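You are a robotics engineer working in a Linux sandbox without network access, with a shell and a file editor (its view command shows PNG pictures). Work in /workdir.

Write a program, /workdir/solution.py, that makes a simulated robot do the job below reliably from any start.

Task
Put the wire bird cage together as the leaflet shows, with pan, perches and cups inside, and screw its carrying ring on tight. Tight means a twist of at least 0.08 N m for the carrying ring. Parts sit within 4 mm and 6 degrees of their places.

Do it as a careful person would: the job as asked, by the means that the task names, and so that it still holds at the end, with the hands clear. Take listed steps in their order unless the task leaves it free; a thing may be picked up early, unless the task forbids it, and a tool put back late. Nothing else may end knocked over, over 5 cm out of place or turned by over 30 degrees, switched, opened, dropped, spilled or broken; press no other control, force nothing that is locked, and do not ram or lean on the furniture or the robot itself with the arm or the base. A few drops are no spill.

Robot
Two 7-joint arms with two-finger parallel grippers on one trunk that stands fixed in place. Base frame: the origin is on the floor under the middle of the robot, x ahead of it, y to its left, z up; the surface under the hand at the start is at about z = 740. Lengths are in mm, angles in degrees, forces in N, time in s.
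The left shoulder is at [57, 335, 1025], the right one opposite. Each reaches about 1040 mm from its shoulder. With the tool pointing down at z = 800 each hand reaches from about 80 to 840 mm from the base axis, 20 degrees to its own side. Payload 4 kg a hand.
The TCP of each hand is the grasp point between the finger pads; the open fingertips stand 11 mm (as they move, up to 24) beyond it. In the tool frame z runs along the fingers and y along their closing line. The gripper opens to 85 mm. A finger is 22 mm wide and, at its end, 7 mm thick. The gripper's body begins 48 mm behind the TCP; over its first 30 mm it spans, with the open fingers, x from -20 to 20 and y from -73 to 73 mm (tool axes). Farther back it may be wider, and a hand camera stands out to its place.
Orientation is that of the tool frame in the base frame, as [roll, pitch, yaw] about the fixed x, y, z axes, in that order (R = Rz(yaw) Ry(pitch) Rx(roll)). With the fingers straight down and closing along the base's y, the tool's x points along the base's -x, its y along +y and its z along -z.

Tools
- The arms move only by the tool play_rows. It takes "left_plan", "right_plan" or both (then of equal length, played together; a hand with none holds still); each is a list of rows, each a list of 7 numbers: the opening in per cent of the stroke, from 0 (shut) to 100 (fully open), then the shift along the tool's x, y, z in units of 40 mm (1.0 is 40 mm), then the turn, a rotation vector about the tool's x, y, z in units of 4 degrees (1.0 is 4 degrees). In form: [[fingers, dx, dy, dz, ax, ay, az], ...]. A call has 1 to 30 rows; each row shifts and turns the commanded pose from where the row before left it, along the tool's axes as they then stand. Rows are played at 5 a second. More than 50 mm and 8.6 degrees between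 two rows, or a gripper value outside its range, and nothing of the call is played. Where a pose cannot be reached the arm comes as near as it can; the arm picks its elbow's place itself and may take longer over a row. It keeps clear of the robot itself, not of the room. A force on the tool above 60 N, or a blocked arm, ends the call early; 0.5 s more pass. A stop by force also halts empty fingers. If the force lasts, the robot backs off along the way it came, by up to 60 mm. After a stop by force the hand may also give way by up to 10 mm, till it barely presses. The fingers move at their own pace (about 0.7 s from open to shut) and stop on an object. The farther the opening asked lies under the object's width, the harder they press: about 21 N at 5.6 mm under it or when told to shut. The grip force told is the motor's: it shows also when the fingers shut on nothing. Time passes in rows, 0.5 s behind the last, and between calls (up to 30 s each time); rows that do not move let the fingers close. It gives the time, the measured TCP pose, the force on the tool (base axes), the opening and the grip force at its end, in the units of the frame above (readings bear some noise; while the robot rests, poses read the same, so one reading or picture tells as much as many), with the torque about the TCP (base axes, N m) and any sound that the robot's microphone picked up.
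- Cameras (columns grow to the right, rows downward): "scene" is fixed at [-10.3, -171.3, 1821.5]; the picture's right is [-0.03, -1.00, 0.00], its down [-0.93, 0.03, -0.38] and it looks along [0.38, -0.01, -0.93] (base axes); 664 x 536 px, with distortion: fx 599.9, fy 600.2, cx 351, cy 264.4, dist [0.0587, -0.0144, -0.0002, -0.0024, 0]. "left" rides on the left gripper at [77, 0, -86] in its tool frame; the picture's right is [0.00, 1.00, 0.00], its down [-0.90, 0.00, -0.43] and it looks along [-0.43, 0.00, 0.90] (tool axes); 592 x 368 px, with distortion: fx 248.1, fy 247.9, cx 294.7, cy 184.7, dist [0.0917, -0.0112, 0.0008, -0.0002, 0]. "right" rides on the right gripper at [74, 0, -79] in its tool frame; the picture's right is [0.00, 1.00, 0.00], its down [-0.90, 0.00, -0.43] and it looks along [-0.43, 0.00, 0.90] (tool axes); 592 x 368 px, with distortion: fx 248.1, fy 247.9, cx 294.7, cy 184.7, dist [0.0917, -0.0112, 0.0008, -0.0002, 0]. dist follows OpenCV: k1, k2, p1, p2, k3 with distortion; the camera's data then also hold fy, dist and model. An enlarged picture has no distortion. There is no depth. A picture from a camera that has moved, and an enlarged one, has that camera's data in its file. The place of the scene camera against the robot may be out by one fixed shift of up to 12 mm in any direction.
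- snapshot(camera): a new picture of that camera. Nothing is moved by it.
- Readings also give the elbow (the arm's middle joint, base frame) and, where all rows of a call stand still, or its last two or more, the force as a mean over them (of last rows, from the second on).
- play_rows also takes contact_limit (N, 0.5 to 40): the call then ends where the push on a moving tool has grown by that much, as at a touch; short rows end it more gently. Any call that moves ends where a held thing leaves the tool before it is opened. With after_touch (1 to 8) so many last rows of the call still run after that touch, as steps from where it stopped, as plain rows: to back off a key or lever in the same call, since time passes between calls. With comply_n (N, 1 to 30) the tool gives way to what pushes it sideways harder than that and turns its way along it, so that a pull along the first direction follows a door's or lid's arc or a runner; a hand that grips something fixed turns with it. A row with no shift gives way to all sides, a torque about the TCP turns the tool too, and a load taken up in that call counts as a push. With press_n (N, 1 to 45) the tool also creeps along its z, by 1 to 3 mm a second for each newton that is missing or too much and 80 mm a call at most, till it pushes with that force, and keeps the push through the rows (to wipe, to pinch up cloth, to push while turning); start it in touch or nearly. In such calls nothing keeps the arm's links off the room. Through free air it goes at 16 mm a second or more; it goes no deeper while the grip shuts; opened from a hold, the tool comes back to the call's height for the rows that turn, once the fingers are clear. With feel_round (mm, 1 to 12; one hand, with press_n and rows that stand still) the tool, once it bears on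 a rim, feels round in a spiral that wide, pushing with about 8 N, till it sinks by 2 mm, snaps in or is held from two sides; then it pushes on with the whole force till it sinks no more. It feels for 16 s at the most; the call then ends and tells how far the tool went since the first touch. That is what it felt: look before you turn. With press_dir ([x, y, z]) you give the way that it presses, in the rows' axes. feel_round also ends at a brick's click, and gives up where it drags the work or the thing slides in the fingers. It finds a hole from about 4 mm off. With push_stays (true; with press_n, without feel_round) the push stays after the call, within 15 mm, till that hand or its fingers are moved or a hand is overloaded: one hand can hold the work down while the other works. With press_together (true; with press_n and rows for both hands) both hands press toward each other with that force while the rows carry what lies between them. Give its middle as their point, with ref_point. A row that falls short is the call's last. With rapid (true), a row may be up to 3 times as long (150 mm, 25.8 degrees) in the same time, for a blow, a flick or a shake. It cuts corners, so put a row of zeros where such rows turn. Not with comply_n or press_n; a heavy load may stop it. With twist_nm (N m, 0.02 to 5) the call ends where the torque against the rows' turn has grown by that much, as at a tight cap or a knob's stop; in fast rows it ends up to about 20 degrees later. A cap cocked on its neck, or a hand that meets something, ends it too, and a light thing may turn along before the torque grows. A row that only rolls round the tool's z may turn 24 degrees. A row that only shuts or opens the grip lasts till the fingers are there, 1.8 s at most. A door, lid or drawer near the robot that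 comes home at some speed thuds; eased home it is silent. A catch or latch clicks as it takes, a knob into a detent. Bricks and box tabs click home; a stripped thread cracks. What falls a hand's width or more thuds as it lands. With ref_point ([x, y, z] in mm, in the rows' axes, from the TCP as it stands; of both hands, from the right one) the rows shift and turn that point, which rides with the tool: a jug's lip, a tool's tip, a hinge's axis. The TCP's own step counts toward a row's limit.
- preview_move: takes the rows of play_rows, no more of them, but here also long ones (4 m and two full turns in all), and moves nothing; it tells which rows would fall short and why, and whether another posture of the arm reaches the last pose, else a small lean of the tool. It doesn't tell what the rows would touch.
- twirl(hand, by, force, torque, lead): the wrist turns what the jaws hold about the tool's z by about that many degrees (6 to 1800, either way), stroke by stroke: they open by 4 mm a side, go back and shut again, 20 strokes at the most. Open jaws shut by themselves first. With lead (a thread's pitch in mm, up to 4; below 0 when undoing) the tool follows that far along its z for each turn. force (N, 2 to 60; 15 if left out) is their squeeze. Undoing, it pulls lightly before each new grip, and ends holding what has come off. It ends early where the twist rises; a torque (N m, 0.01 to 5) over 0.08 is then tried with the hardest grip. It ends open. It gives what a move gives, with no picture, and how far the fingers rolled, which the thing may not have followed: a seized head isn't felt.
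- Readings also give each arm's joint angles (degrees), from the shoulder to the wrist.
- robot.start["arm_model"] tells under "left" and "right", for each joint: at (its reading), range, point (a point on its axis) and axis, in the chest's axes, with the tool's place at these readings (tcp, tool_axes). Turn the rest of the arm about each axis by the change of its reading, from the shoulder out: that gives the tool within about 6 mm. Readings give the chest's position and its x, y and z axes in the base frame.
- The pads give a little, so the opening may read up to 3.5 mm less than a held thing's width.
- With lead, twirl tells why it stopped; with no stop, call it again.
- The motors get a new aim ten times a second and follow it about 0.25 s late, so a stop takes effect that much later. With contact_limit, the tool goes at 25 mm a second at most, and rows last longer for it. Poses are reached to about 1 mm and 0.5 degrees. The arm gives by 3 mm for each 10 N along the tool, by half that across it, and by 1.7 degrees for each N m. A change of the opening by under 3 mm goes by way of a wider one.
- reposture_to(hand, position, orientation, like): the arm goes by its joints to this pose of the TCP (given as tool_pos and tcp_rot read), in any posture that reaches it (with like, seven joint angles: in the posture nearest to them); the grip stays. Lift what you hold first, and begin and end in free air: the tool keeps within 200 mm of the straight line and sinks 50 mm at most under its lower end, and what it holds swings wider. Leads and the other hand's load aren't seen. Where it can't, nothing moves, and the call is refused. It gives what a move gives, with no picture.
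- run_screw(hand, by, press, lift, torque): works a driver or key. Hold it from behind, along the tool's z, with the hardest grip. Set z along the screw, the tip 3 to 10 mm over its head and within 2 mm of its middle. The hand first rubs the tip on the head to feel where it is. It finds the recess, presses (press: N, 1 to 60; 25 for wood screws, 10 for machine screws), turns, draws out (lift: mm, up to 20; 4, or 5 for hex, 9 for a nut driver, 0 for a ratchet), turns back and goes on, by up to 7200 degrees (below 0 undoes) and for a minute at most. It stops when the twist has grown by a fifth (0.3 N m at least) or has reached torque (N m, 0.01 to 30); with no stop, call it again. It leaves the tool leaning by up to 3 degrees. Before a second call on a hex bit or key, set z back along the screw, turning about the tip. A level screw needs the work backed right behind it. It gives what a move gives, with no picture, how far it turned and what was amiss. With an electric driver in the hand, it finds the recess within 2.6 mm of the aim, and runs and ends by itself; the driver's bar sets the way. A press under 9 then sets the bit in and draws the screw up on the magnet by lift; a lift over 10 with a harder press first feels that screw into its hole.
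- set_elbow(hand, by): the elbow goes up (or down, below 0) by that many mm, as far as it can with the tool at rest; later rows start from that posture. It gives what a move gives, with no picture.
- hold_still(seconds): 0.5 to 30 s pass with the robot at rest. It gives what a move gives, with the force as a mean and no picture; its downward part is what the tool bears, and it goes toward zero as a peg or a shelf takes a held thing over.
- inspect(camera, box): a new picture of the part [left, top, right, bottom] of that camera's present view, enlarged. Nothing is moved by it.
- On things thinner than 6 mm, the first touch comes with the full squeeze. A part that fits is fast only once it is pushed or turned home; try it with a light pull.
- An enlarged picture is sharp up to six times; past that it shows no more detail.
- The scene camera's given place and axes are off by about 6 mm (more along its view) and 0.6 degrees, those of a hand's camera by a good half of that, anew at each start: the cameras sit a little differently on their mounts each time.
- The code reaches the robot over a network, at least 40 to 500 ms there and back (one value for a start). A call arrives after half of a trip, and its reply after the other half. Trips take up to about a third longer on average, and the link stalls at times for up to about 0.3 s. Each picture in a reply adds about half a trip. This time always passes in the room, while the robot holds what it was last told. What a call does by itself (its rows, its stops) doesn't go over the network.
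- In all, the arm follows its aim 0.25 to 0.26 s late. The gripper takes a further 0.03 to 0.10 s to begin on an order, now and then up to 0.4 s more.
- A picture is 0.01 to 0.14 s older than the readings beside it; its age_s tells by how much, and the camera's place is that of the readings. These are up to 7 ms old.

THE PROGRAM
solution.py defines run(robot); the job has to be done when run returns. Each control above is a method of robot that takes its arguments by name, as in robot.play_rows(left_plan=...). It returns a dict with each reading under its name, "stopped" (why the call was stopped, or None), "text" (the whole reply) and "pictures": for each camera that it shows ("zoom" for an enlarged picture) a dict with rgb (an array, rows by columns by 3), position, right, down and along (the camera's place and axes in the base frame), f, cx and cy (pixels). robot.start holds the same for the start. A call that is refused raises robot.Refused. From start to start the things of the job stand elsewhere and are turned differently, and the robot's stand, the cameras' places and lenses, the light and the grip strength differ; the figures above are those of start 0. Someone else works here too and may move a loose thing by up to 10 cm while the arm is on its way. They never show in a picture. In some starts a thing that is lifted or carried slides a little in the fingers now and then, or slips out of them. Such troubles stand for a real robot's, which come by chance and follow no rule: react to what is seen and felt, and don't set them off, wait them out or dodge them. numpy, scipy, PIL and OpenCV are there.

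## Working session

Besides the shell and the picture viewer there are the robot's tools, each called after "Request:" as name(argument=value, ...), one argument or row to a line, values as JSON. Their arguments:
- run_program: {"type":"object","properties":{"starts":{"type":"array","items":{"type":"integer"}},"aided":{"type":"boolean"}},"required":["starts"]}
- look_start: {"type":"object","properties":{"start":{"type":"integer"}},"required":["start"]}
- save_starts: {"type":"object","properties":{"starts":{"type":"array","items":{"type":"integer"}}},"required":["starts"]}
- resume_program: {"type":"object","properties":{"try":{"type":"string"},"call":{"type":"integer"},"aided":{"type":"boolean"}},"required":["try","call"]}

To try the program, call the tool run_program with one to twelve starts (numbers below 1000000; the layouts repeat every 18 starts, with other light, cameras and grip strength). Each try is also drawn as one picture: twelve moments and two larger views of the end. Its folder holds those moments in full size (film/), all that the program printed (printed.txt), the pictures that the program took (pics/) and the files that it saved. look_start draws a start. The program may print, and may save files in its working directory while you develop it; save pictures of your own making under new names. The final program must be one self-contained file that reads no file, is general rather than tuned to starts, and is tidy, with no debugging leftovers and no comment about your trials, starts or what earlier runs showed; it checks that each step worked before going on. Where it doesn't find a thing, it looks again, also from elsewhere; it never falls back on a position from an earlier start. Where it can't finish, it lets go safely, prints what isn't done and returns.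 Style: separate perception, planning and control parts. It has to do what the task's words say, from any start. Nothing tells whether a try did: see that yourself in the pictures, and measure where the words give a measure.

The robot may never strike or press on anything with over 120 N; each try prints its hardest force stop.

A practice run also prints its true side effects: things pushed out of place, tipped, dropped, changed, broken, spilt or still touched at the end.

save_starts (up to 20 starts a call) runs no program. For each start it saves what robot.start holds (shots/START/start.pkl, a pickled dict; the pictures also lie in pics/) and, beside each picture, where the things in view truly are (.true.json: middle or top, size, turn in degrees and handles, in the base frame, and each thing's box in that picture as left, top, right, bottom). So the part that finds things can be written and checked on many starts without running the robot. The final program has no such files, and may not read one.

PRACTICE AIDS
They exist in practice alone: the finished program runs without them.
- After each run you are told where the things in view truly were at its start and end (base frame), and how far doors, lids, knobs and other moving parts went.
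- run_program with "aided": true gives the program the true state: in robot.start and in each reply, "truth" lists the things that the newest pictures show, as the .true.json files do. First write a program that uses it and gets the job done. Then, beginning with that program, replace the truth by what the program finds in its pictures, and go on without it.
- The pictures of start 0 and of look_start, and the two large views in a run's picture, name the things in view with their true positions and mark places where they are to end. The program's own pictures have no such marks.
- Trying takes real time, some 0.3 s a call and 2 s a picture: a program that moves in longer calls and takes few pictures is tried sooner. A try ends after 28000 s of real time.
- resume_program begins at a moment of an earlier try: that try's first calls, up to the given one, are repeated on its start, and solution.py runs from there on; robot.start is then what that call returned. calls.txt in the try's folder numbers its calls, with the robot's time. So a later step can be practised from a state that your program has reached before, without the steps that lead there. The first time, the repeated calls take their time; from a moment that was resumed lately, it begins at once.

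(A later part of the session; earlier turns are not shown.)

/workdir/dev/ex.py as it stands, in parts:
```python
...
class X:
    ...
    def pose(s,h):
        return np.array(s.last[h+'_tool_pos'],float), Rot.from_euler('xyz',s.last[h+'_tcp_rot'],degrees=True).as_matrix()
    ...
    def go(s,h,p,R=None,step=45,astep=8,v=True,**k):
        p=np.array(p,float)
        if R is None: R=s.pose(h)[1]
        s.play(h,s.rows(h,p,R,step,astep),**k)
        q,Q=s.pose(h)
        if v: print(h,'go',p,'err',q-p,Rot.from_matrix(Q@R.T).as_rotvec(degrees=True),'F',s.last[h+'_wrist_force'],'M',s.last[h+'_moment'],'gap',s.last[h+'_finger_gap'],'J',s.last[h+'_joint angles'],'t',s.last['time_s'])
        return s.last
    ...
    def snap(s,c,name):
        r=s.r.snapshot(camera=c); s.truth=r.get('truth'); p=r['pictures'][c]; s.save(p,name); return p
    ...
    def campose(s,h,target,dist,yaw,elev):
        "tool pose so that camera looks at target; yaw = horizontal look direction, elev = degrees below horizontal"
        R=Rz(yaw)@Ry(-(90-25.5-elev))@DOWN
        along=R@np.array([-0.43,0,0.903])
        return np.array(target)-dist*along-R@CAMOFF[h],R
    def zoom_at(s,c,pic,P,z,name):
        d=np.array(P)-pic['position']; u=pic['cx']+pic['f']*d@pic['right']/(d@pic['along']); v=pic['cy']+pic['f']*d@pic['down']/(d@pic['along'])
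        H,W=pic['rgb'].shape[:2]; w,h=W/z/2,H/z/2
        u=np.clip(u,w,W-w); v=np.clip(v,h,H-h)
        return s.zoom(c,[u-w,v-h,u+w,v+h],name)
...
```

View /workdir/view/a.png

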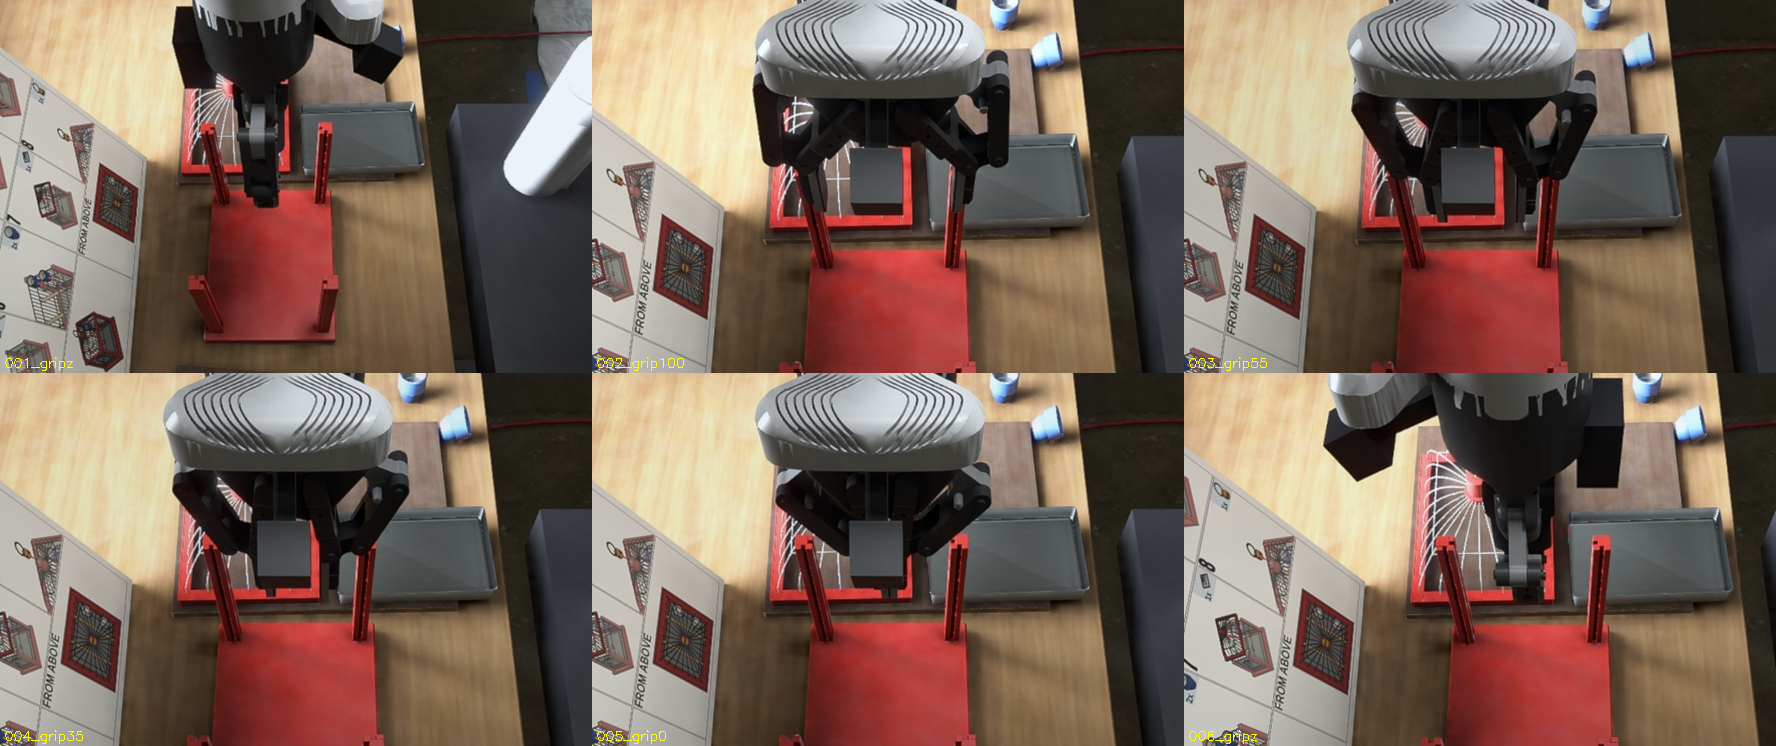

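```bash
mkdir -p /workdir/src && cd /workdir && cat > src/a_geometry.py <<'E'
import itertools
from dataclasses import dataclass, field

import cv2
import numpy as np
from scipy.spatial.transform import Rotation


# ----------------------------------------------------------------------------
# Rigid frames (4 x 4 matrices; mm and degrees)
# ----------------------------------------------------------------------------

X, Y, Z = np.eye(3)


def frame(axes=np.eye(3), origin=(0, 0, 0)):
    result = np.eye(4)
    result[:3, :3] = axes
    result[:3, 3] = origin
    return result


def shift(x=0.0, y=0.0, z=0.0):
    return frame(origin=(x, y, z))


def turn(axis, degrees):
    return frame(Rotation.from_rotvec(np.multiply(axis, degrees), degrees=True).as_matrix())


def level(x, y, z, yaw):
    return shift(x, y, z) @ turn(Z, yaw)


def inverse(pose):
    return frame(pose[:3, :3].T, -pose[:3, :3].T @ pose[:3, 3])


def carry(pose, points):
    """Points of the frame `pose`, expressed in its parent."""
    return np.asarray(points, float) @ pose[:3, :3].T + pose[:3, 3]


def from_twist(twist):
    """The frame for three shifts and a rotation vector."""
    return frame(Rotation.from_rotvec(twist[3:], degrees=True).as_matrix(), twist[:3])


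def to_twist(pose):
    return np.r_[pose[:3, 3], Rotation.from_matrix(pose[:3, :3]).as_rotvec(degrees=True)]


def apart(first, second):
    """Distance and angle between two frames."""
    twist = to_twist(inverse(first) @ second)
    return np.linalg.norm(twist[:3]), np.linalg.norm(twist[3:])


def heading(vector):
    return np.degrees(np.arctan2(vector[1], vector[0]))


def lean(pose):
    """Angle between a frame's z and the vertical."""
    return np.degrees(np.arccos(np.clip(pose[2, 2], -1, 1)))


def unit(vectors):
    vectors = np.asarray(vectors, float)
    return vectors / np.maximum(np.linalg.norm(vectors, axis=-1, keepdims=True), 1e-9)


def wrapped(degrees, period=360):
    return (degrees + period / 2) % period - period / 2


E
cat > dev/meas.py <<'E'
"dev only: measure shape parameters from stored pictures"
import sys,pickle,glob; sys.path.insert(0,'/workdir/src')
from a_geometry import *
from scipy.optimize import least_squares
np.set_printoptions(precision=2,suppress=True,linewidth=170)
class V:
    def __init__(s,f,cam):
        p=pickle.load(open(f,'rb')); s.name=f.split('/')[-1][:-4]; s.cam=cam; s.p=p
        s.f,s.cx,s.cy=p['f'],p['cx'],p['cy']; im=p['rgb']
        if 'dist' in p:
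            K=np.array([[p['f'],0,p['cx']],[0,p['fy'],p['cy']],[0,0,1]]);K2=K.copy();K2[1,1]=p['f']
            im=cv2.undistort(im,K,np.array(p['dist']),None,K2)
        s.rgb=im; s.im=cv2.GaussianBlur(im.astype(np.float32),(0,0),0.8)
        U,_,W=np.linalg.svd(np.array([p['right'],p['down'],p['along']]).T); s.T=frame(U@W,p['position'])
    def proj(s,P,m,off=0):
        q=carry(inverse(s.T@from_twist(m)),P); return q[:,:2]/q[:,2:]*s.f+[s.cx+off,s.cy+off],q[:,2]
def hidden(P,eye,boxes):
    d=eye-P; P=P+unit(d)*0.3; h=np.zeros(len(P),bool); d=np.where(abs(d)<1e-9,1e-9,d)
    for lo,hi in boxes:
        a=(np.array(lo)+.15-P)/d;b=(np.array(hi)-.15-P)/d
        t0=np.minimum(a,b).max(1);t1=np.maximum(a,b).min(1); h|=(t1>np.maximum(t0,0))&(t0<1)
    return h
def associate(v,segs,boxes,T,m,off,rng,step=2.):
    "segs: (n,7) a,b,r -> seg index, fraction, measured uv"
    idx=[];fr=[]
    for i,sg in enumerate(segs):
        n=max(1,int(np.linalg.norm(sg[3:6]-sg[:3])/step)); idx+=[i]*n; fr+=list((np.arange(n)+.5)/n)
    idx=np.array(idx);fr=np.array(fr); A=segs[idx,:3];B=segs[idx,3:6];P=A+(B-A)*fr[:,None]
    eye=carry(inverse(T),(v.T@from_twist(m))[:3,3])
    uv,z=v.proj(carry(T,P),m,off); uv2,_=v.proj(carry(T,P+unit(B-A)*.5),m,off); H,W=v.im.shape[:2]
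    ok=(z>10)&(uv[:,0]>4)&(uv[:,0]<W-4)&(uv[:,1]>4)&(uv[:,1]<H-4)&~hidden(P,eye,boxes)&(np.linalg.norm(uv2-uv,axis=1)>.15*v.f/z)
    idx,fr,uv,uv2,z=idx[ok],fr[ok],uv[ok],uv2[ok],z[ok]
    if not len(idx): return idx,fr,uv,uv
    t=unit(uv2-uv);n=t[:,::-1]*[1,-1]; sc=v.f/z; rho=segs[idx,6]*sc
    S=np.linspace(-1,1,41)[None]*np.maximum(rng*sc,1.5)[:,None]
    def g(S):
        def I(S):
            o=0
            for l in(-1.5,0,1.5):
                q=(uv[:,None]+S[...,None]*n[:,None]+l*t[:,None]).astype(np.float32); o=o+cv2.remap(v.im,q[...,0],q[...,1],cv2.INTER_LINEAR,borderMode=cv2.BORDER_REPLICATE)
            return o/3
        return np.linalg.norm(I(S+.7)-I(S-.7),axis=-1)
    r=np.sqrt(g(S-rho[:,None])*g(S+rho[:,None])); k=r.argmax(1); j=np.arange(len(k))
    ok=(k>0)&(k<40)&(r[j,k]>8); k=np.clip(k,1,39); a,b,c=r[j,k-1],r[j,k],r[j,k+1]
    s=S[j,k]+(S[:,1]-S[:,0])*np.clip(.5*(a-c)/(a-2*b+c-1e-9),-.5,.5)
    return idx[ok],fr[ok],(uv+s[:,None]*n)[ok],n[ok]
def draw(v,segs,boxes,T,m,off=0,sc=1):
    im=cv2.resize(v.rgb[:,:,::-1],None,fx=sc,fy=sc,interpolation=cv2.INTER_CUBIC); eye=carry(inverse(T),(v.T@from_twist(m))[:3,3])
    for sg in segs:
        n=max(2,int(np.linalg.norm(sg[3:6]-sg[:3])/1.0)); P=sg[:3]+(sg[3:6]-sg[:3])*np.linspace(0,1,n)[:,None]
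        P=P[~hidden(P,eye,boxes)]
        if len(P):
            uv,z=v.proj(carry(T,P),m,off)
            for u in ((uv[z>10]+.5)*sc-.5):
                if 0<=u[0]<im.shape[1]-1 and 0<=u[1]<im.shape[0]-1: im[int(u[1]+.5),int(u[0]+.5)]=(0,255,0)
    return im
def solve(items,par,free,rngs=(4,2.5,1.5,1,.6,.5),prior={}):
    """items: list of (fn(par)->(segs,boxes,T), views); par dict name->value"""
    def mount(p,c): return np.array([p[c+str(i)] for i in range(6)])
    for rng in rngs:
        obs=[]
        for k,(fn,views) in enumerate(items):
            segs,boxes,T=fn(par)
            for v in views: obs.append((k,v,*associate(v,segs,boxes,T,mount(par,v.cam),par['off'],rng)))
        obs=[o for o in obs if len(o[2])]
        def res(x,split=False):
            p=dict(par,**dict(zip(free,x))); M=[fn(p) for fn,_ in items]; out=[]
            for k,v,idx,fr,uv,n in obs:
                segs,_,T=M[k]; P=segs[idx,:3]+(segs[idx,3:6]-segs[idx,:3])*fr[:,None]
                q,z=v.proj(carry(T,P),mount(p,v.cam),p['off']); out.append(((q-uv)*n).sum(1)*z/v.f)
            if split: return out
            return np.concatenate(out+[[(p[k]-m)/s*.2 for k,(m,s) in prior.items() if k in free]])
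        r=least_squares(res,[par[k] for k in free],loss='cauchy',f_scale=rng/4,max_nfev=12)
        par=dict(par,**dict(zip(free,r.x)))
    for o,e in zip(obs,res(r.x,True)): print(f'  {o[1].name:18s} n={len(e):4d} med|e|={np.median(abs(e)):.3f}',end='\n' )
    print({k:round(float(par[k]),2) for k in free})
    return par
def loop(pts,r=0,closed=True):
    pts=np.array(pts,float); n=len(pts); return [np.r_[pts[i],pts[(i+1)%n],r] for i in range(n if closed else n-1)]
def mounts(): return {c+str(i):0. for c in('left','right') for i in range(6)}|{'off':0.}
def load(run,pats,cam): return [V(f,cam) for p in pats for f in sorted(glob.glob(f'/workdir/runs/{run}/{p}*.pkl'))]
E
cat > dev/m1.py <<'E'
from meas import *
def base(p):
    L,W,h,H=p['L'],p['W'],p['h'],p['H']; segs=[];boxes=[((-L,-W,0),(L,W,h))]
    segs+=loop([(-L,-W,h),(L,-W,h),(L,W,h),(-L,W,h)])
    for sx in(-1,1):
        for sy in(-1,1):
            dy=p['ox']-p['oy']; o,i,b,s0,s1=p['ox'],p['ix'],p['bx'],p['s0'],p['s1']
            poly=np.array([(o,o),(i,o),(i,s1),(b,s1),(b,s0),(i,s0),(i,i),(s0,i),(s0,b),(s1,b),(s1,i),(o,i)])
            poly=np.array([(o,o),(i,o),(i,s1),(b,s1),(b,s0),(i,s0),(i,i),(s0,i),(s0,b),(s1,b),(s1,i),(o,i)])-[0,dy]
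            poly=poly*[sx,sy]
            tp=loop([(x,y,H) for x,y in poly]); segs+=[tp[k] for k in (0,1,2,3,5,6,9,10,11)]
            segs+=[np.r_[x,y,h+3,x,y,H-3,0] for x,y in poly[[0,1,2,5,6,7,10,11]]]
            for x0,x1,y0,y1 in((b,o,b,o),(i,b,s1,o),(s1,o,i,b),(i,s0,i,s0)):
                xs=sorted((x0*sx,x1*sx));ys=sorted(((y0-dy)*sy,(y1-dy)*sy)); boxes.append(((xs[0],ys[0],h),(xs[1],ys[1],H)))
    return np.array(segs),boxes,level(p['x'],p['y'],p['z'],p['yaw'])
if __name__=='__main__':
    vs=load('005_start16',['001','002','003','007','009','010','011'],'right')
    par=mounts()|dict(L=118,W=88,h=14,H=156,ox=107.5,oy=77.5,ix=92.5,bx=97,s0=98,s1=102,x=461,y=-170,z=740,yaw=-90)
    R=[f'right{i}' for i in range(6)]
    pr={k:(0,3 if i<3 else .35) for i,k in enumerate(R)}
    par=solve([(base,vs)],par,['x','y','yaw']+R,prior=pr,rngs=(5,4,3,2))
    par=solve([(base,vs)],par,['x','y','yaw','h','ox','oy','ix','bx','s0','s1','off']+R,prior=pr,rngs=(2,1.5,1,.7,.6,.5,.5))
    m=np.array([par[k] for k in R]); pickle.dump(par,open('/workdir/dev/par.pkl','wb'))
    ims=[draw(v,*base(par),m,par['off']) for v in vs[:6]]
    cv2.imwrite('/workdir/view/a.png',np.vstack([np.hstack(ims[:3]),np.hstack(ims[3:])]))
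E
cd dev && time python3 m1.py
```

```text
  001_basetop_z0     n=1688 med|e|=0.351
  002_basetop_z1     n= 494 med|e|=0.376
  003_basetop_z2     n= 446 med|e|=0.466
  007_post_z0        n=  75 med|e|=0.627
  009_baseobl_z0     n=1768 med|e|=0.401
  010_baseobl_z1     n= 166 med|e|=0.589
  011_baseobl_z2     n= 331 med|e|=0.470
{'x': 460.71, 'y': -425.86, 'yaw': -89.63, 'right0': -256.88, 'right1': -3.09, 'right2': -0.46, 'right3': -0.25, 'right4': 0.05, 'right5': -0.26}
  001_basetop_z0     n=1812 med|e|=0.178
  002_basetop_z1     n= 470 med|e|=0.061
  003_basetop_z2     n= 434 med|e|=0.057
  007_post_z0        n=  52 med|e|=0.183
  009_baseobl_z0     n=1803 med|e|=0.136
  010_baseobl_z1     n= 212 med|e|=0.064
  011_baseobl_z2     n= 335 med|e|=0.078
{'x': 462.51, 'y': -91.39, 'yaw': -89.74, 'h': 13.12, 'ox': 108.61, 'oy': 78.35, 'ix': 92.84, 'bx': 97.34, 's0': 98.72, 's1': 102.81, 'off': -0.43, 'right0': 77.54, 'right1': -1.17, 'right2': -1.64, 'right3': -0.12, 'right4': 0.01, 'right5': -0.13}
real	0m11.717s
user	0m16.095s
sys	0m0.839s
```

View /workdir/view/a.png

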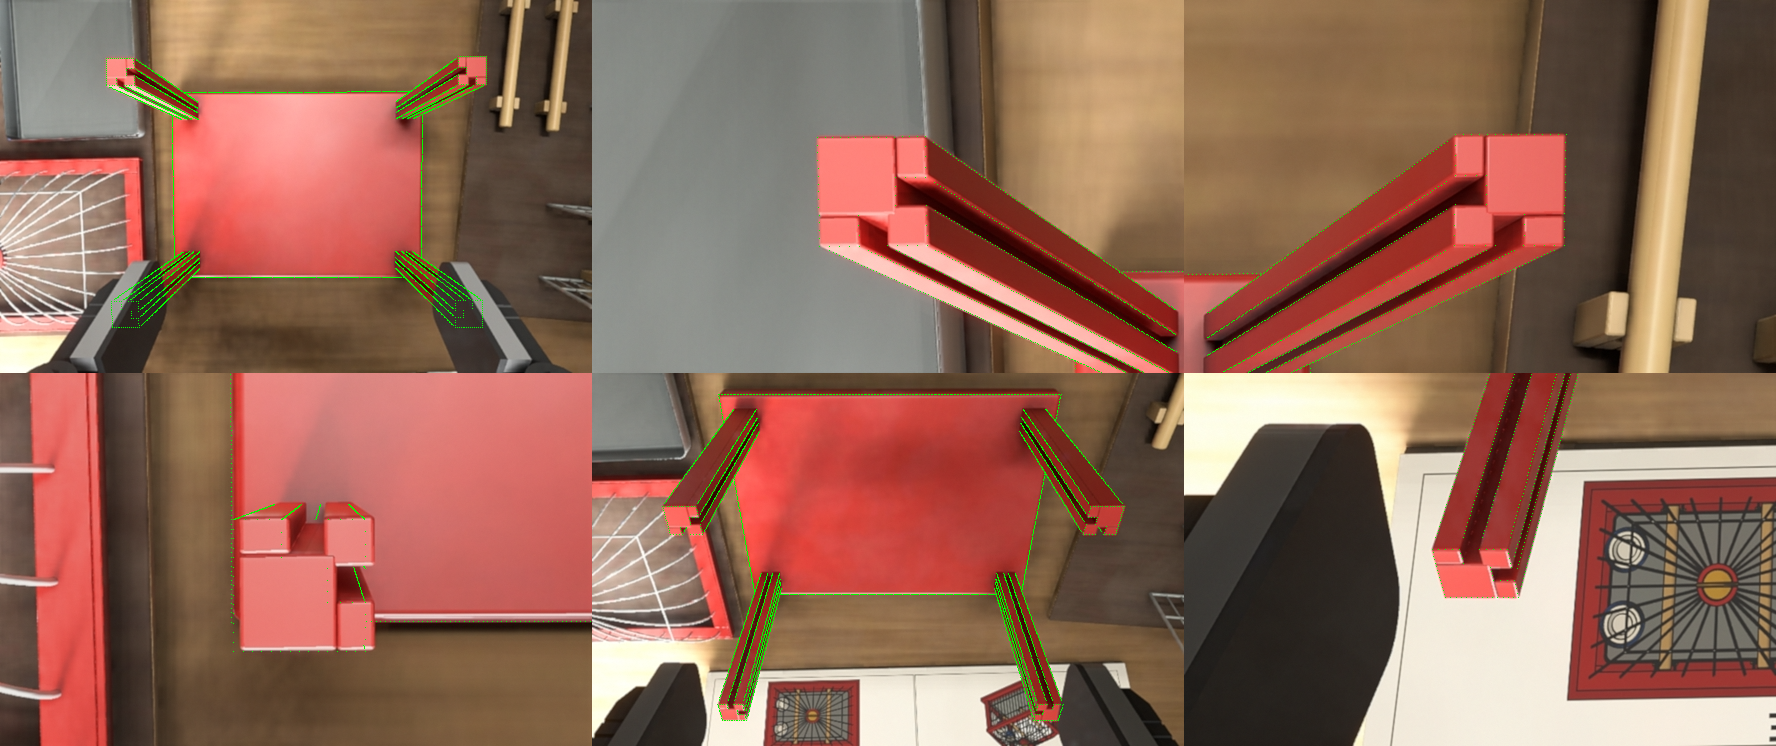

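```bash
cd /workdir && cat >> dev/ex.py <<'E'
def repost(x,h,p,R,like=None):
    try:
        k={} if like is None else {'like':like}
        x.last=x.r.reposture_to(hand=h,position=list(map(float,p)),orientation=list(map(float,Rot.from_matrix(R).as_euler('xyz',degrees=True))),**k)
        q,Q=x.pose(h); print(h,'repost',np.array(p),'err',q-p,'J',x.last[h+'_joint angles'],x.last['stopped'],x.last['time_s']); return True
    except x.r.Refused as e: print('refused',e); return False
E
cat > dev/e4.py <<'E'
def run(robot):
    x=X(robot)
    B=np.array([461,-170,0.])
    posts=[B+[a*70,b*100,896] for a in(-1,1) for b in (-1,1)]
    def look(h,T,d,yaw,el,name,zs=()):
        p,R=x.campose(h,T,d,yaw,el)
        q=x.pose(h)[0]
        if q[2]<1060: x.go(h,[q[0],q[1],1060],v=False)
        if not repost(x,h,[p[0],p[1],max(p[2],1060)],R): return
        x.go(h,p,R); x.last=robot.hold_still(seconds=0.5); pic=x.snap(h,name)
        for i,(P,z) in enumerate(zs): x.zoom_at(h,pic,P,z,name+f'_z{i}')
    for h in('right','left'):
        for yaw,el in((0,70),(-90,70),(180,70),(90,70),(90 if h=='right' else -90,45)):
            look(h,B+[0,0,850],320,yaw,el,f'cal{h}{yaw}',[(B+[0,0,830],1.7)]+[(p,6) for p in posts[::3]])
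        if h=='right': x.go(h,[400,-520,1060]); 
    h='left'
    look(h,[322,177,819.],260,-5,40,'door',[([322,177,819.],1.9)])
    look(h,[418,169,840.],230,-5,55,'ringed',[([418,169,830.],1.9),([430,200,840.],5)])
    look(h,[418,169,840.],230,-60,55,'ringed',[([418,169,830.],1.9),([430,200,840.],5)])
    look(h,[495,162,840.],260,-5,55,'long',[([495,162,830.],1.6),([505,200,840.],6)])
    look(h,[565,156,840.],260,-130,55,'long',[([565,156,830.],1.6),([575,195,840.],6)])
    look(h,[565,156,840.],260,180,65,'long',[([565,156,830.],1.6),([575,195,840.],6)])
E
cat dev/ex.py dev/e4.py > solution.py
```

```text
(no output)
```

Request:
run_program(
  starts=[16],
)

```text
start 16: the program ran to its end; ended at 171 s after 117 calls; force stops 0; side effects: none; picture: runs/007_start16/film.png
truly, at the start (base frame, mm): cage base middle [461.0, -170.0, 818.0], turned -90.0 degrees; tin pan middle [328.0, -378.0, 758.0], turned -177.0 degrees; cage roof middle [519.0, -426.0, 791.0], turned -89.0 degrees; long cage wall middle [565.0, 156.0, 819.0], turned -95.0 degrees; long cage wall middle [495.0, 162.0, 819.0], turned -95.0 degrees; ringed cage wall middle [418.0, 169.0, 817.0], turned -95.0 degrees; cage door wall middle [322.0, 177.0, 819.0], turned -95.0 degrees; wooden perch middle [343.0, 68.0, 764.0], turned -95.0 degrees; blue feed cup middle [264.0, -584.0, 757.0], turned -107.0 degrees; wooden perch middle [340.0, 25.0, 764.0], turned -95.0 degrees; blue feed cup middle [316.0, -656.0, 756.0], turned 84.0 degrees; carrying ring middle [494.0, -698.0, 765.0], turned -4.0 degrees; leaflet middle [745.0, -138.0, 873.0], turned -88.0 degrees; parts board middle [429.0, 133.0, 755.0], turned -95.0 degrees; parts board middle [445.0,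 -453.0, 744.0], turned -89.0 degrees
truly, at the end (base frame, mm): cage base middle [461.0, -170.0, 818.0], turned -90.0 degrees; tin pan middle [328.0, -378.0, 758.0], turned -177.0 degrees; cage roof middle [519.0, -426.0, 791.0], turned -89.0 degrees; long cage wall middle [565.0, 156.0, 819.0], turned -95.0 degrees; long cage wall middle [495.0, 162.0, 819.0], turned -95.0 degrees; ringed cage wall middle [418.0, 169.0, 817.0], turned -95.0 degrees; cage door wall middle [322.0, 177.0, 819.0], turned -95.0 degrees; wooden perch middle [343.0, 68.0, 764.0], turned -95.0 degrees; blue feed cup middle [264.0, -584.0, 757.0], turned -107.0 degrees; wooden perch middle [340.0, 25.0, 764.0], turned -95.0 degrees; blue feed cup middle [316.0, -656.0, 756.0], turned 84.0 degrees; carrying ring middle [494.0, -698.0, 765.0], turned -4.0 degrees; parts board middle [429.0, 133.0, 755.0], turned -95.0 degrees; parts board middle [445.0, -453.0, 744.0], turned -89.0 degrees; leaflet middle [745.0, -138.0, 873.0], turned -88.0 degrees
  -0.53] [-0.1   0.1  -0.31] F [-0.2, 0.3, -1.9] M [0.01, 0.0, -0.02] gap 85.0 J [51.8, 57.8, 16.3, 10.2, -10.7, 108.6, -46.9] t 66.9
left repost [ 461.   -210.87 1060.  ] err [ 0.1   0.07 -0.3 ] J [54.5, 59.5, 46.8, 6.5, -48.1, 111.7, 39.4] None 75.0
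left go [ 461.   -210.87 1057.83] err [0.4  0.27 0.37] [-0.   0.  -0.1] F [0.1, -0.2, -0.3] M [0.02, -0.03, 0.01] gap 85.0 J [55.2, 58.9, 47.1, 8.8, -47.6, 110.7, 40.4] t 75.8
left repost [ 461.    -45.13 1060.  ] err [-0.3   0.03  0.1 ] J [54.4, 26.3, 33.1, 76.4, -32.9, 74.8, -107.8] None 87.0
left go [ 461.    -45.13 1021.09] err [ 2.9  -0.67  1.91] [-0.1 -0.   0.2] F [0.7, -0.3, 0.5] M [0.0, 0.02, 0.0] gap 85.0 J [54.0, 27.7, 32.2, 81.1, -34.3, 69.1, -105.3] t 87.9
left repost [ 228.99  185.14 1060.  ] err [-0.19 -0.54  0.4 ] J [96.1, -24.5, 12.7, 126.3, 30.5, 75.1, 93.3] None 101.8
left go [228.99 185.14 939.95] err [ 1.11 -1.64 -0.85] [ 0.01  0.1  -0.1 ] F [0.6, 0.5, -0.2] M [0.0, 0.03, 0.03] gap 85.0 J [54.3, -12.1, -13.8, 144.8, 30.3, 39.5, 94.7] t 104.2
left repost [ 376.47  172.63 1060.  ] err [ 0.63 -0.03 -0.2 ] J [22.1, 0.6, -7.5, 104.2, 4.3, 66.5, 153.9] None 109.8
left go [376.47 172.63 956.41] err [-2.07  1.37 -0.31] [-0.  -0.  -0.1] F [-0.5, -0.6, 0.5] M [0.0, 0.0, -0.04] gap 85.0 J [22.3, 6.8, -8.2, 118.6, 6.9, 46.3, 150.3] t 111.0
left repost [ 397.16  205.1  1060.  ] err [-0.16  0.1  -0.4 ] J [16.1, 2.2, 1.7, 102.6, -7.1, 68.4, -132.3] None 129.2
left go [397.16 205.1  956.41] err [-2.96 -3.4  -0.21] [-0.23  0.21 -0.35] F [-0.4, 0.0, -0.5] M [0.0, 0.03, 0.02] gap 85.0 J [15.7, 8.6, 1.2, 116.2, -9.6, 49.1, -128.3] t 130.4
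left repost [ 436.35  167.13 1060.  ] err [ 0.45 -0.13 -0.5 ] J [-28.0, 22.0, -74.6, 94.6, 28.3, 73.4, 134.0] None 147.7
left go [436.35 167.13 981.  ] err [-1.05 -0.63 -1.5 ] [-0.01 -0.1  -0.3 ] F [-0.9, -0.2, -0.4] M [0.02, -0.01, -0.03] gap 85.0 J [-23.7, 25.9, -69.1, 105.8, 34.7, 60.7, 127.2] t 148.6
left repost [ 602.85  201.1  1060.  ] err [-0.05  0.3  -0.2 ] J [8.1, 39.7, -1.5, 47.4, -7.4, 97.7, -59.8] None 162.2
left go [602.85 201.1  981.  ] err [-0.95  0.2   1.5 ] [-0.2  -0.09 -0.17] F [0.7, 0.2, 1.0] M [0.02, -0.01, -0.01] gap 85.0 J [8.0, 40.4, -1.5, 60.3, -7.4, 84.2, -57.9] t 163.2
left repost [ 598.5  156.  1060. ] err [-0.2  0.3  0.1] J [7.8, 38.1, -23.5, 52.3, 14.4, 91.4, -26.1] None 168.5
left go [598.5  156.   989.08] err [1.   0.8  1.12] [0.1 0.2 0. ] F [0.6, -0.1, -0.1] M [-0.01, -0.01, 0.01] gap 85.0 J [6.1, 39.9, -24.4, 62.5, 15.8, 80.4, -27.9] t 169.5
```

```bash
cd /workdir; cut -c1-190 runs/007_start16/printed.txt | sed 's/F \[.*gap//' ; ls runs/007_start16/*.png | xargs -n1 basename | tr '\n' ' '
```

```text
right repost [ 417.82 -170.   1065.09] err [-0.12  0.1   0.61] J [-9.2, 20.7, -45.7, 84.2, 11.9, 85.7, 143.6] None 2.1
right go [ 417.82 -170.   1065.09] err [ 0.48 -0.1  -0.19] [ 0.1   0.4  -0.31]  85.1 J [-9.4, 21.1, -45.6, 83.9, 11.5, 85.9, 143.5] t 2.9
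right repost [ 461.   -126.82 1065.09] err [0.1  0.12 0.11] J [32.9, 17.6, 13.8, 82.4, -9.6, 78.8, 72.1] None 9.5
right go [ 461.   -126.82 1065.09] err [-0.8   0.22  0.51] [-0.1  -0.1  -0.21]  85.1 J [33.3, 17.4, 13.8, 82.6, -9.3, 78.7, 71.3] t 10.3
right repost [ 504.18 -170.   1065.09] err [-0.18  0.3   0.21] J [47.7, 20.8, 39.6, 81.5, -12.5, 77.1, -8.4] None 17.3
right go [ 504.18 -170.   1065.09] err [-0.28  0.   -0.29] [-0.1  -0.2  -0.01]  85.1 J [48.1, 20.6, 39.6, 82.0, -12.1, 76.5, -8.7] t 18.1
right repost [ 461.   -213.18 1065.09] err [ 0.1  -0.02 -0.19] J [59.3, 21.9, 58.0, 85.4, -13.1, 83.2, -91.5] None 25.3
right go [ 461.   -213.18 1065.09] err [0.1  0.08 1.01] [0.1  0.1  0.09]  85.1 J [59.3, 21.8, 58.0, 85.2, -13.0, 83.4, -91.5] t 26.1
right repost [ 461.   -300.04 1060.  ] err [0.4  0.04 0.  ] J [26.7, 17.6, 50.3, 91.9, -31.4, 85.6, -61.9] None 30.7
right go [ 461.   -300.04 1026.69] err [-0.3   1.14 -1.49] [0.2  0.28 0.1 ]  85.1 J [25.6, 19.6, 49.2, 96.3, -33.1, 81.2, -58.6] t 31.5
right go [ 400. -520. 1060.] err [-2.3 -0.9 -1.9] [ 0.2  0.  -0. ]  85.1 J [-6.6, 25.1, 53.2, 84.5, -29.6, 97.8, -29.3] t 35.5
left repost [ 420.13 -170.   1060.  ] err [-0.53 -0.4   0.3 ] J [50.7, 52.0, -7.4, 22.7, 1.5, 108.6, 125.1] None 39.2
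left go [ 420.13 -170.   1057.83] err [ 0.97  0.3  -0.83] [ 0.  -0.1  0. ]  85.0 J [50.4, 51.8, -7.4, 23.8, 1.5, 107.7, 125.2] t 39.9
left repost [ 461.   -129.13 1060.  ] err [-0.3   0.13 -0.3 ] J [53.2, 51.3, 13.1, 24.1, -6.6, 109.3, -136.3] None 57.0
left go [ 461.   -129.13 1057.83] err [ 0.8  -0.57 -0.43] [0.1  0.1  0.31]  85.0 J [53.1, 51.5, 13.1, 24.0, -6.7, 109.2, -136.8] t 57.8
left repost [ 501.87 -170.   1060.  ] err [-0.27  0.2   0.  ] J [51.7, 57.7, 16.4, 9.8, -10.8, 109.0, -47.4] None 66.1
left go [ 501.87 -170.   1057.83] err [ 0.53 -0.6  -0.53] [-0.1   0.1  -0.31]  85.0 J [51.8, 57.8, 16.3, 10.2, -10.7, 108.6, -46.9] t 66.9
left repost [ 461.   -210.87 1060.  ] err [ 0.1   0.07 -0.3 ] J [54.5, 59.5, 46.8, 6.5, -48.1, 111.7, 39.4] None 75.0
left go [ 461.   -210.87 1057.83] err [0.4  0.27 0.37] [-0.   0.  -0.1]  85.0 J [55.2, 58.9, 47.1, 8.8, -47.6, 110.7, 40.4] t 75.8
left repost [ 461.    -45.13 1060.  ] err [-0.3   0.03  0.1 ] J [54.4, 26.3, 33.1, 76.4, -32.9, 74.8, -107.8] None 87.0
left go [ 461.    -45.13 1021.09] err [ 2.9  -0.67  1.91] [-0.1 -0.   0.2]  85.0 J [54.0, 27.7, 32.2, 81.1, -34.3, 69.1, -105.3] t 87.9
left repost [ 228.99  185.14 1060.  ] err [-0.19 -0.54  0.4 ] J [96.1, -24.5, 12.7, 126.3, 30.5, 75.1, 93.3] None 101.8
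left go [228.99 185.14 939.95] err [ 1.11 -1.64 -0.85] [ 0.01  0.1  -0.1 ]  85.0 J [54.3, -12.1, -13.8, 144.8, 30.3, 39.5, 94.7] t 104.2
left repost [ 376.47  172.63 1060.  ] err [ 0.63 -0.03 -0.2 ] J [22.1, 0.6, -7.5, 104.2, 4.3, 66.5, 153.9] None 109.8
left go [376.47 172.63 956.41] err [-2.07  1.37 -0.31] [-0.  -0.  -0.1]  85.0 J [22.3, 6.8, -8.2, 118.6, 6.9, 46.3, 150.3] t 111.0
left repost [ 397.16  205.1  1060.  ] err [-0.16  0.1  -0.4 ] J [16.1, 2.2, 1.7, 102.6, -7.1, 68.4, -132.3] None 129.2
left go [397.16 205.1  956.41] err [-2.96 -3.4  -0.21] [-0.23  0.21 -0.35]  85.0 J [15.7, 8.6, 1.2, 116.2, -9.6, 49.1, -128.3] t 130.4
left repost [ 436.35  167.13 1060.  ] err [ 0.45 -0.13 -0.5 ] J [-28.0, 22.0, -74.6, 94.6, 28.3, 73.4, 134.0] None 147.7
left go [436.35 167.13 981.  ] err [-1.05 -0.63 -1.5 ] [-0.01 -0.1  -0.3 ]  85.0 J [-23.7, 25.9, -69.1, 105.8, 34.7, 60.7, 127.2] t 148.6
left repost [ 602.85  201.1  1060.  ] err [-0.05  0.3  -0.2 ] J [8.1, 39.7, -1.5, 47.4, -7.4, 97.7, -59.8] None 162.2
left go [602.85 201.1  981.  ] err [-0.95  0.2   1.5 ] [-0.2  -0.09 -0.17]  85.0 J [8.0, 40.4, -1.5, 60.3, -7.4, 84.2, -57.9] t 163.2
left repost [ 598.5  156.  1060. ] err [-0.2  0.3  0.1] J [7.8, 38.1, -23.5, 52.3, 14.4, 91.4, -26.1] None 168.5
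left go [598.5  156.   989.08] err [1.   0.8  1.12] [0.1 0.2 0. ]  85.0 J [6.1, 39.9, -24.4, 62.5, 15.8, 80.4, -27.9] t 169.5
000_calright0.png 001_calright0_z0.png 002_calright0_z1.png 003_calright0_z2.png 004_calright-90.png 005_calright-90_z0.png 006_calright-90_z1.png 007_calright-90_z2.png 008_calright180.png 009_calright180_z0.png 010_calright180_z1.png 011_calright180_z2.png 012_calright90.png 013_calright90_z0.png 014_calright90_z1.png 015_calright90_z2.png 016_calright90.png 017_calright90_z0.png 018_calright90_z1.png 019_calright90_z2.png 020_calleft0.png 021_calleft0_z0.png 022_calleft0_z1.png 023_calleft0_z2.png 024_calleft-90.png 025_calleft-90_z0.png 026_calleft-90_z1.png 027_calleft-90_z2.png 028_calleft180.png 029_calleft180_z0.png 030_calleft180_z1.png 031_calleft180_z2.png 032_calleft90.png 033_calleft90_z0.png 034_calleft90_z1.png 035_calleft90_z2.png 036_calleft-90.png 037_calleft-90_z0.png 038_calleft-90_z1.png 039_calleft-90_z2.png 040_door.png 041_door_z0.png 042_ringed.png 043_ringed_z0.png 044_ringed_z1.png 045_ringed.png 046_ringed_z0.png 047_ringed_z1.png 048_long.png 049_long_z0.png 050_long_z1.png 051_long.png 052_long_z0.png 053_long_z1.png 054_long.png 055_long_z0.png 056_long_z1.png film.png 
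```

```bash
cd /workdir/dev && python3 - <<'E'
import re
s=open('meas.py').read()
s=s.replace("""        r=least_squares(res,[par[k] for k in free],loss='cauchy',f_scale=rng/4,max_nfev=12)
        par=dict(par,**dict(zip(free,r.x)))""","""        x=np.array([par[k] for k in free],float); npri=sum(k in free for k in prior)
        r0=res(x); J=np.array([(res(x+1e-3*e)-r0)/1e-3 for e in np.eye(len(x))]).T; d=np.zeros(len(x))
        for it in range(15):
            e=r0+J@d; w=1/(1+(e/(rng/4))**2)
            if npri: w[-npri:]=1
            d=-np.linalg.solve(J.T@(J*w[:,None])+1e-6*np.eye(len(x)),J.T@(w*r0))
        x=x+d; par=dict(par,**dict(zip(free,x)))""").replace("res(r.x,True)): print(f'  {o[1].name:18s} n={len(e):4d} med|e|={np.median(abs(e)):.3f}',end='\\n' )","res(x,True)): print(f'{o[1].name[:3]}:{np.median(abs(e)):.2f}',end=' ')")
open('meas.py','w').write(s)
E
cat > m2.py <<'E'
from m1 import *
vs=[v for v in load('007_start16',['*calright*z'],'right')+load('007_start16',['*calleft*z'],'left')]
par=mounts()|dict(L=117.7,W=87.7,h=14,H=156,ox=108.3,oy=78.3,ix=92.7,bx=97.2,s0=98.5,s1=102.6,x=461,y=-170,z=740,yaw=-90,off=-.5)
R=[f'{c}{i}' for c in('right','left') for i in range(6)]
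pr={k:(0,3 if i%6<3 else .35) for i,k in enumerate(R)}
par=solve([(base,vs)],par,['x','y','yaw']+R,prior=pr,rngs=(5,4,3,2,1.5,1))
par=solve([(base,vs)],par,['x','y','z','yaw','h','L','W','ox','oy','ix','bx','s0','s1','off']+R,prior=pr,rngs=(1.5,1,.7,.6,.5,.5))
pickle.dump(par,open('/workdir/dev/par.pkl','wb'))
# per-station residual shift
for k in range(0,len(vs),3):
    solve([(base,vs[k:k+3])],par,['x','y','z','yaw'],rngs=(1.5,1,.7,.5))
E
time python3 m2.py
```

```text
001:0.31 002:0.39 003:0.18 005:0.42 006:0.56 007:0.52 009:0.67 010:0.40 011:0.85 013:0.45 014:0.21 015:0.50 017:0.40 018:0.31 019:0.36 021:0.16 022:0.08 023:0.14 025:0.41 026:0.24 027:0.41 029:0.23 030:0.07 031:0.14 033:0.32 034:0.21 035:0.13 037:0.25 038:0.18 039:0.19 {'x': 461.6, 'y': -170.7, 'yaw': -88.99, 'right0': -4.89, 'right1': 1.26, 'right2': -4.37, 'right3': 0.34, 'right4': 0.56, 'right5': -0.66, 'left0': 1.3, 'left1': -0.67, 'left2': -4.33, 'left3': -0.1, 'left4': 0.05, 'left5': -0.61}
001:0.24 002:0.16 003:0.20 005:0.47 006:0.37 007:0.34 009:0.43 010:0.21 011:0.08 013:0.38 014:0.08 015:0.42 017:0.34 018:0.07 019:0.36 021:0.16 022:0.08 023:0.15 025:0.37 026:0.07 027:0.17 029:0.16 030:0.11 031:0.06 033:0.27 034:0.13 035:0.07 037:0.19 038:0.08 039:0.07 {'x': 461.71, 'y': -170.69, 'z': 738.78, 'yaw': -89.33, 'h': 18.7, 'L': 113.35, 'W': 84.58, 'ox': 104.38, 'oy': 75.25, 'ix': 89.22, 'bx': 93.46, 's0': 94.87, 's1': 98.7, 'off': -0.29, 'right0': -4.41, 'right1': 2.88, 'right2': 7.73, 'right3': 0.53, 'right4': 0.52, 'right5': -0.39, 'left0': 1.86, 'left1': -0.22, 'left2': 7.81, 'left3': -0.05, 'left4': -0.04, 'left5': -0.32}
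001:0.26 002:0.12 003:0.19 {'x': 461.61, 'y': -170.63, 'z': 739.18, 'yaw': -89.33}
005:0.48 006:0.16 007:0.14 {'x': 461.18, 'y': -170.92, 'z': 737.62, 'yaw': -89.7}
009:0.25 010:0.27 011:0.20 {'x': 461.81, 'y': -170.7, 'z': 739.23, 'yaw': -89.56}
013:0.31 014:0.40 015:0.11 {'x': 461.78, 'y': -169.09, 'z': 738.26, 'yaw': -89.2}
017:0.33 018:0.15 019:0.19 {'x': 461.46, 'y': -170.37, 'z': 738.27, 'yaw': -89.26}
021:0.16 022:0.08 023:0.08 {'x': 461.8, 'y': -170.71, 'z': 738.83, 'yaw': -89.35}
025:0.29 026:0.07 027:0.09 {'x': 461.75, 'y': -170.14, 'z': 739.1, 'yaw': -89.28}
029:0.14 030:0.11 031:0.11 {'x': 461.8, 'y': -170.23, 'z': 735.75, 'yaw': -89.12}
033:0.26 034:0.14 035:0.09 {'x': 461.78, 'y': -171.03, 'z': 738.89, 'yaw': -89.26}
037:0.17 038:0.06 039:0.07 {'x': 461.73, 'y': -170.65, 'z': 738.79, 'yaw': -89.32}
real	0m29.171s
user	0m29.226s
sys	0m0.964s
```

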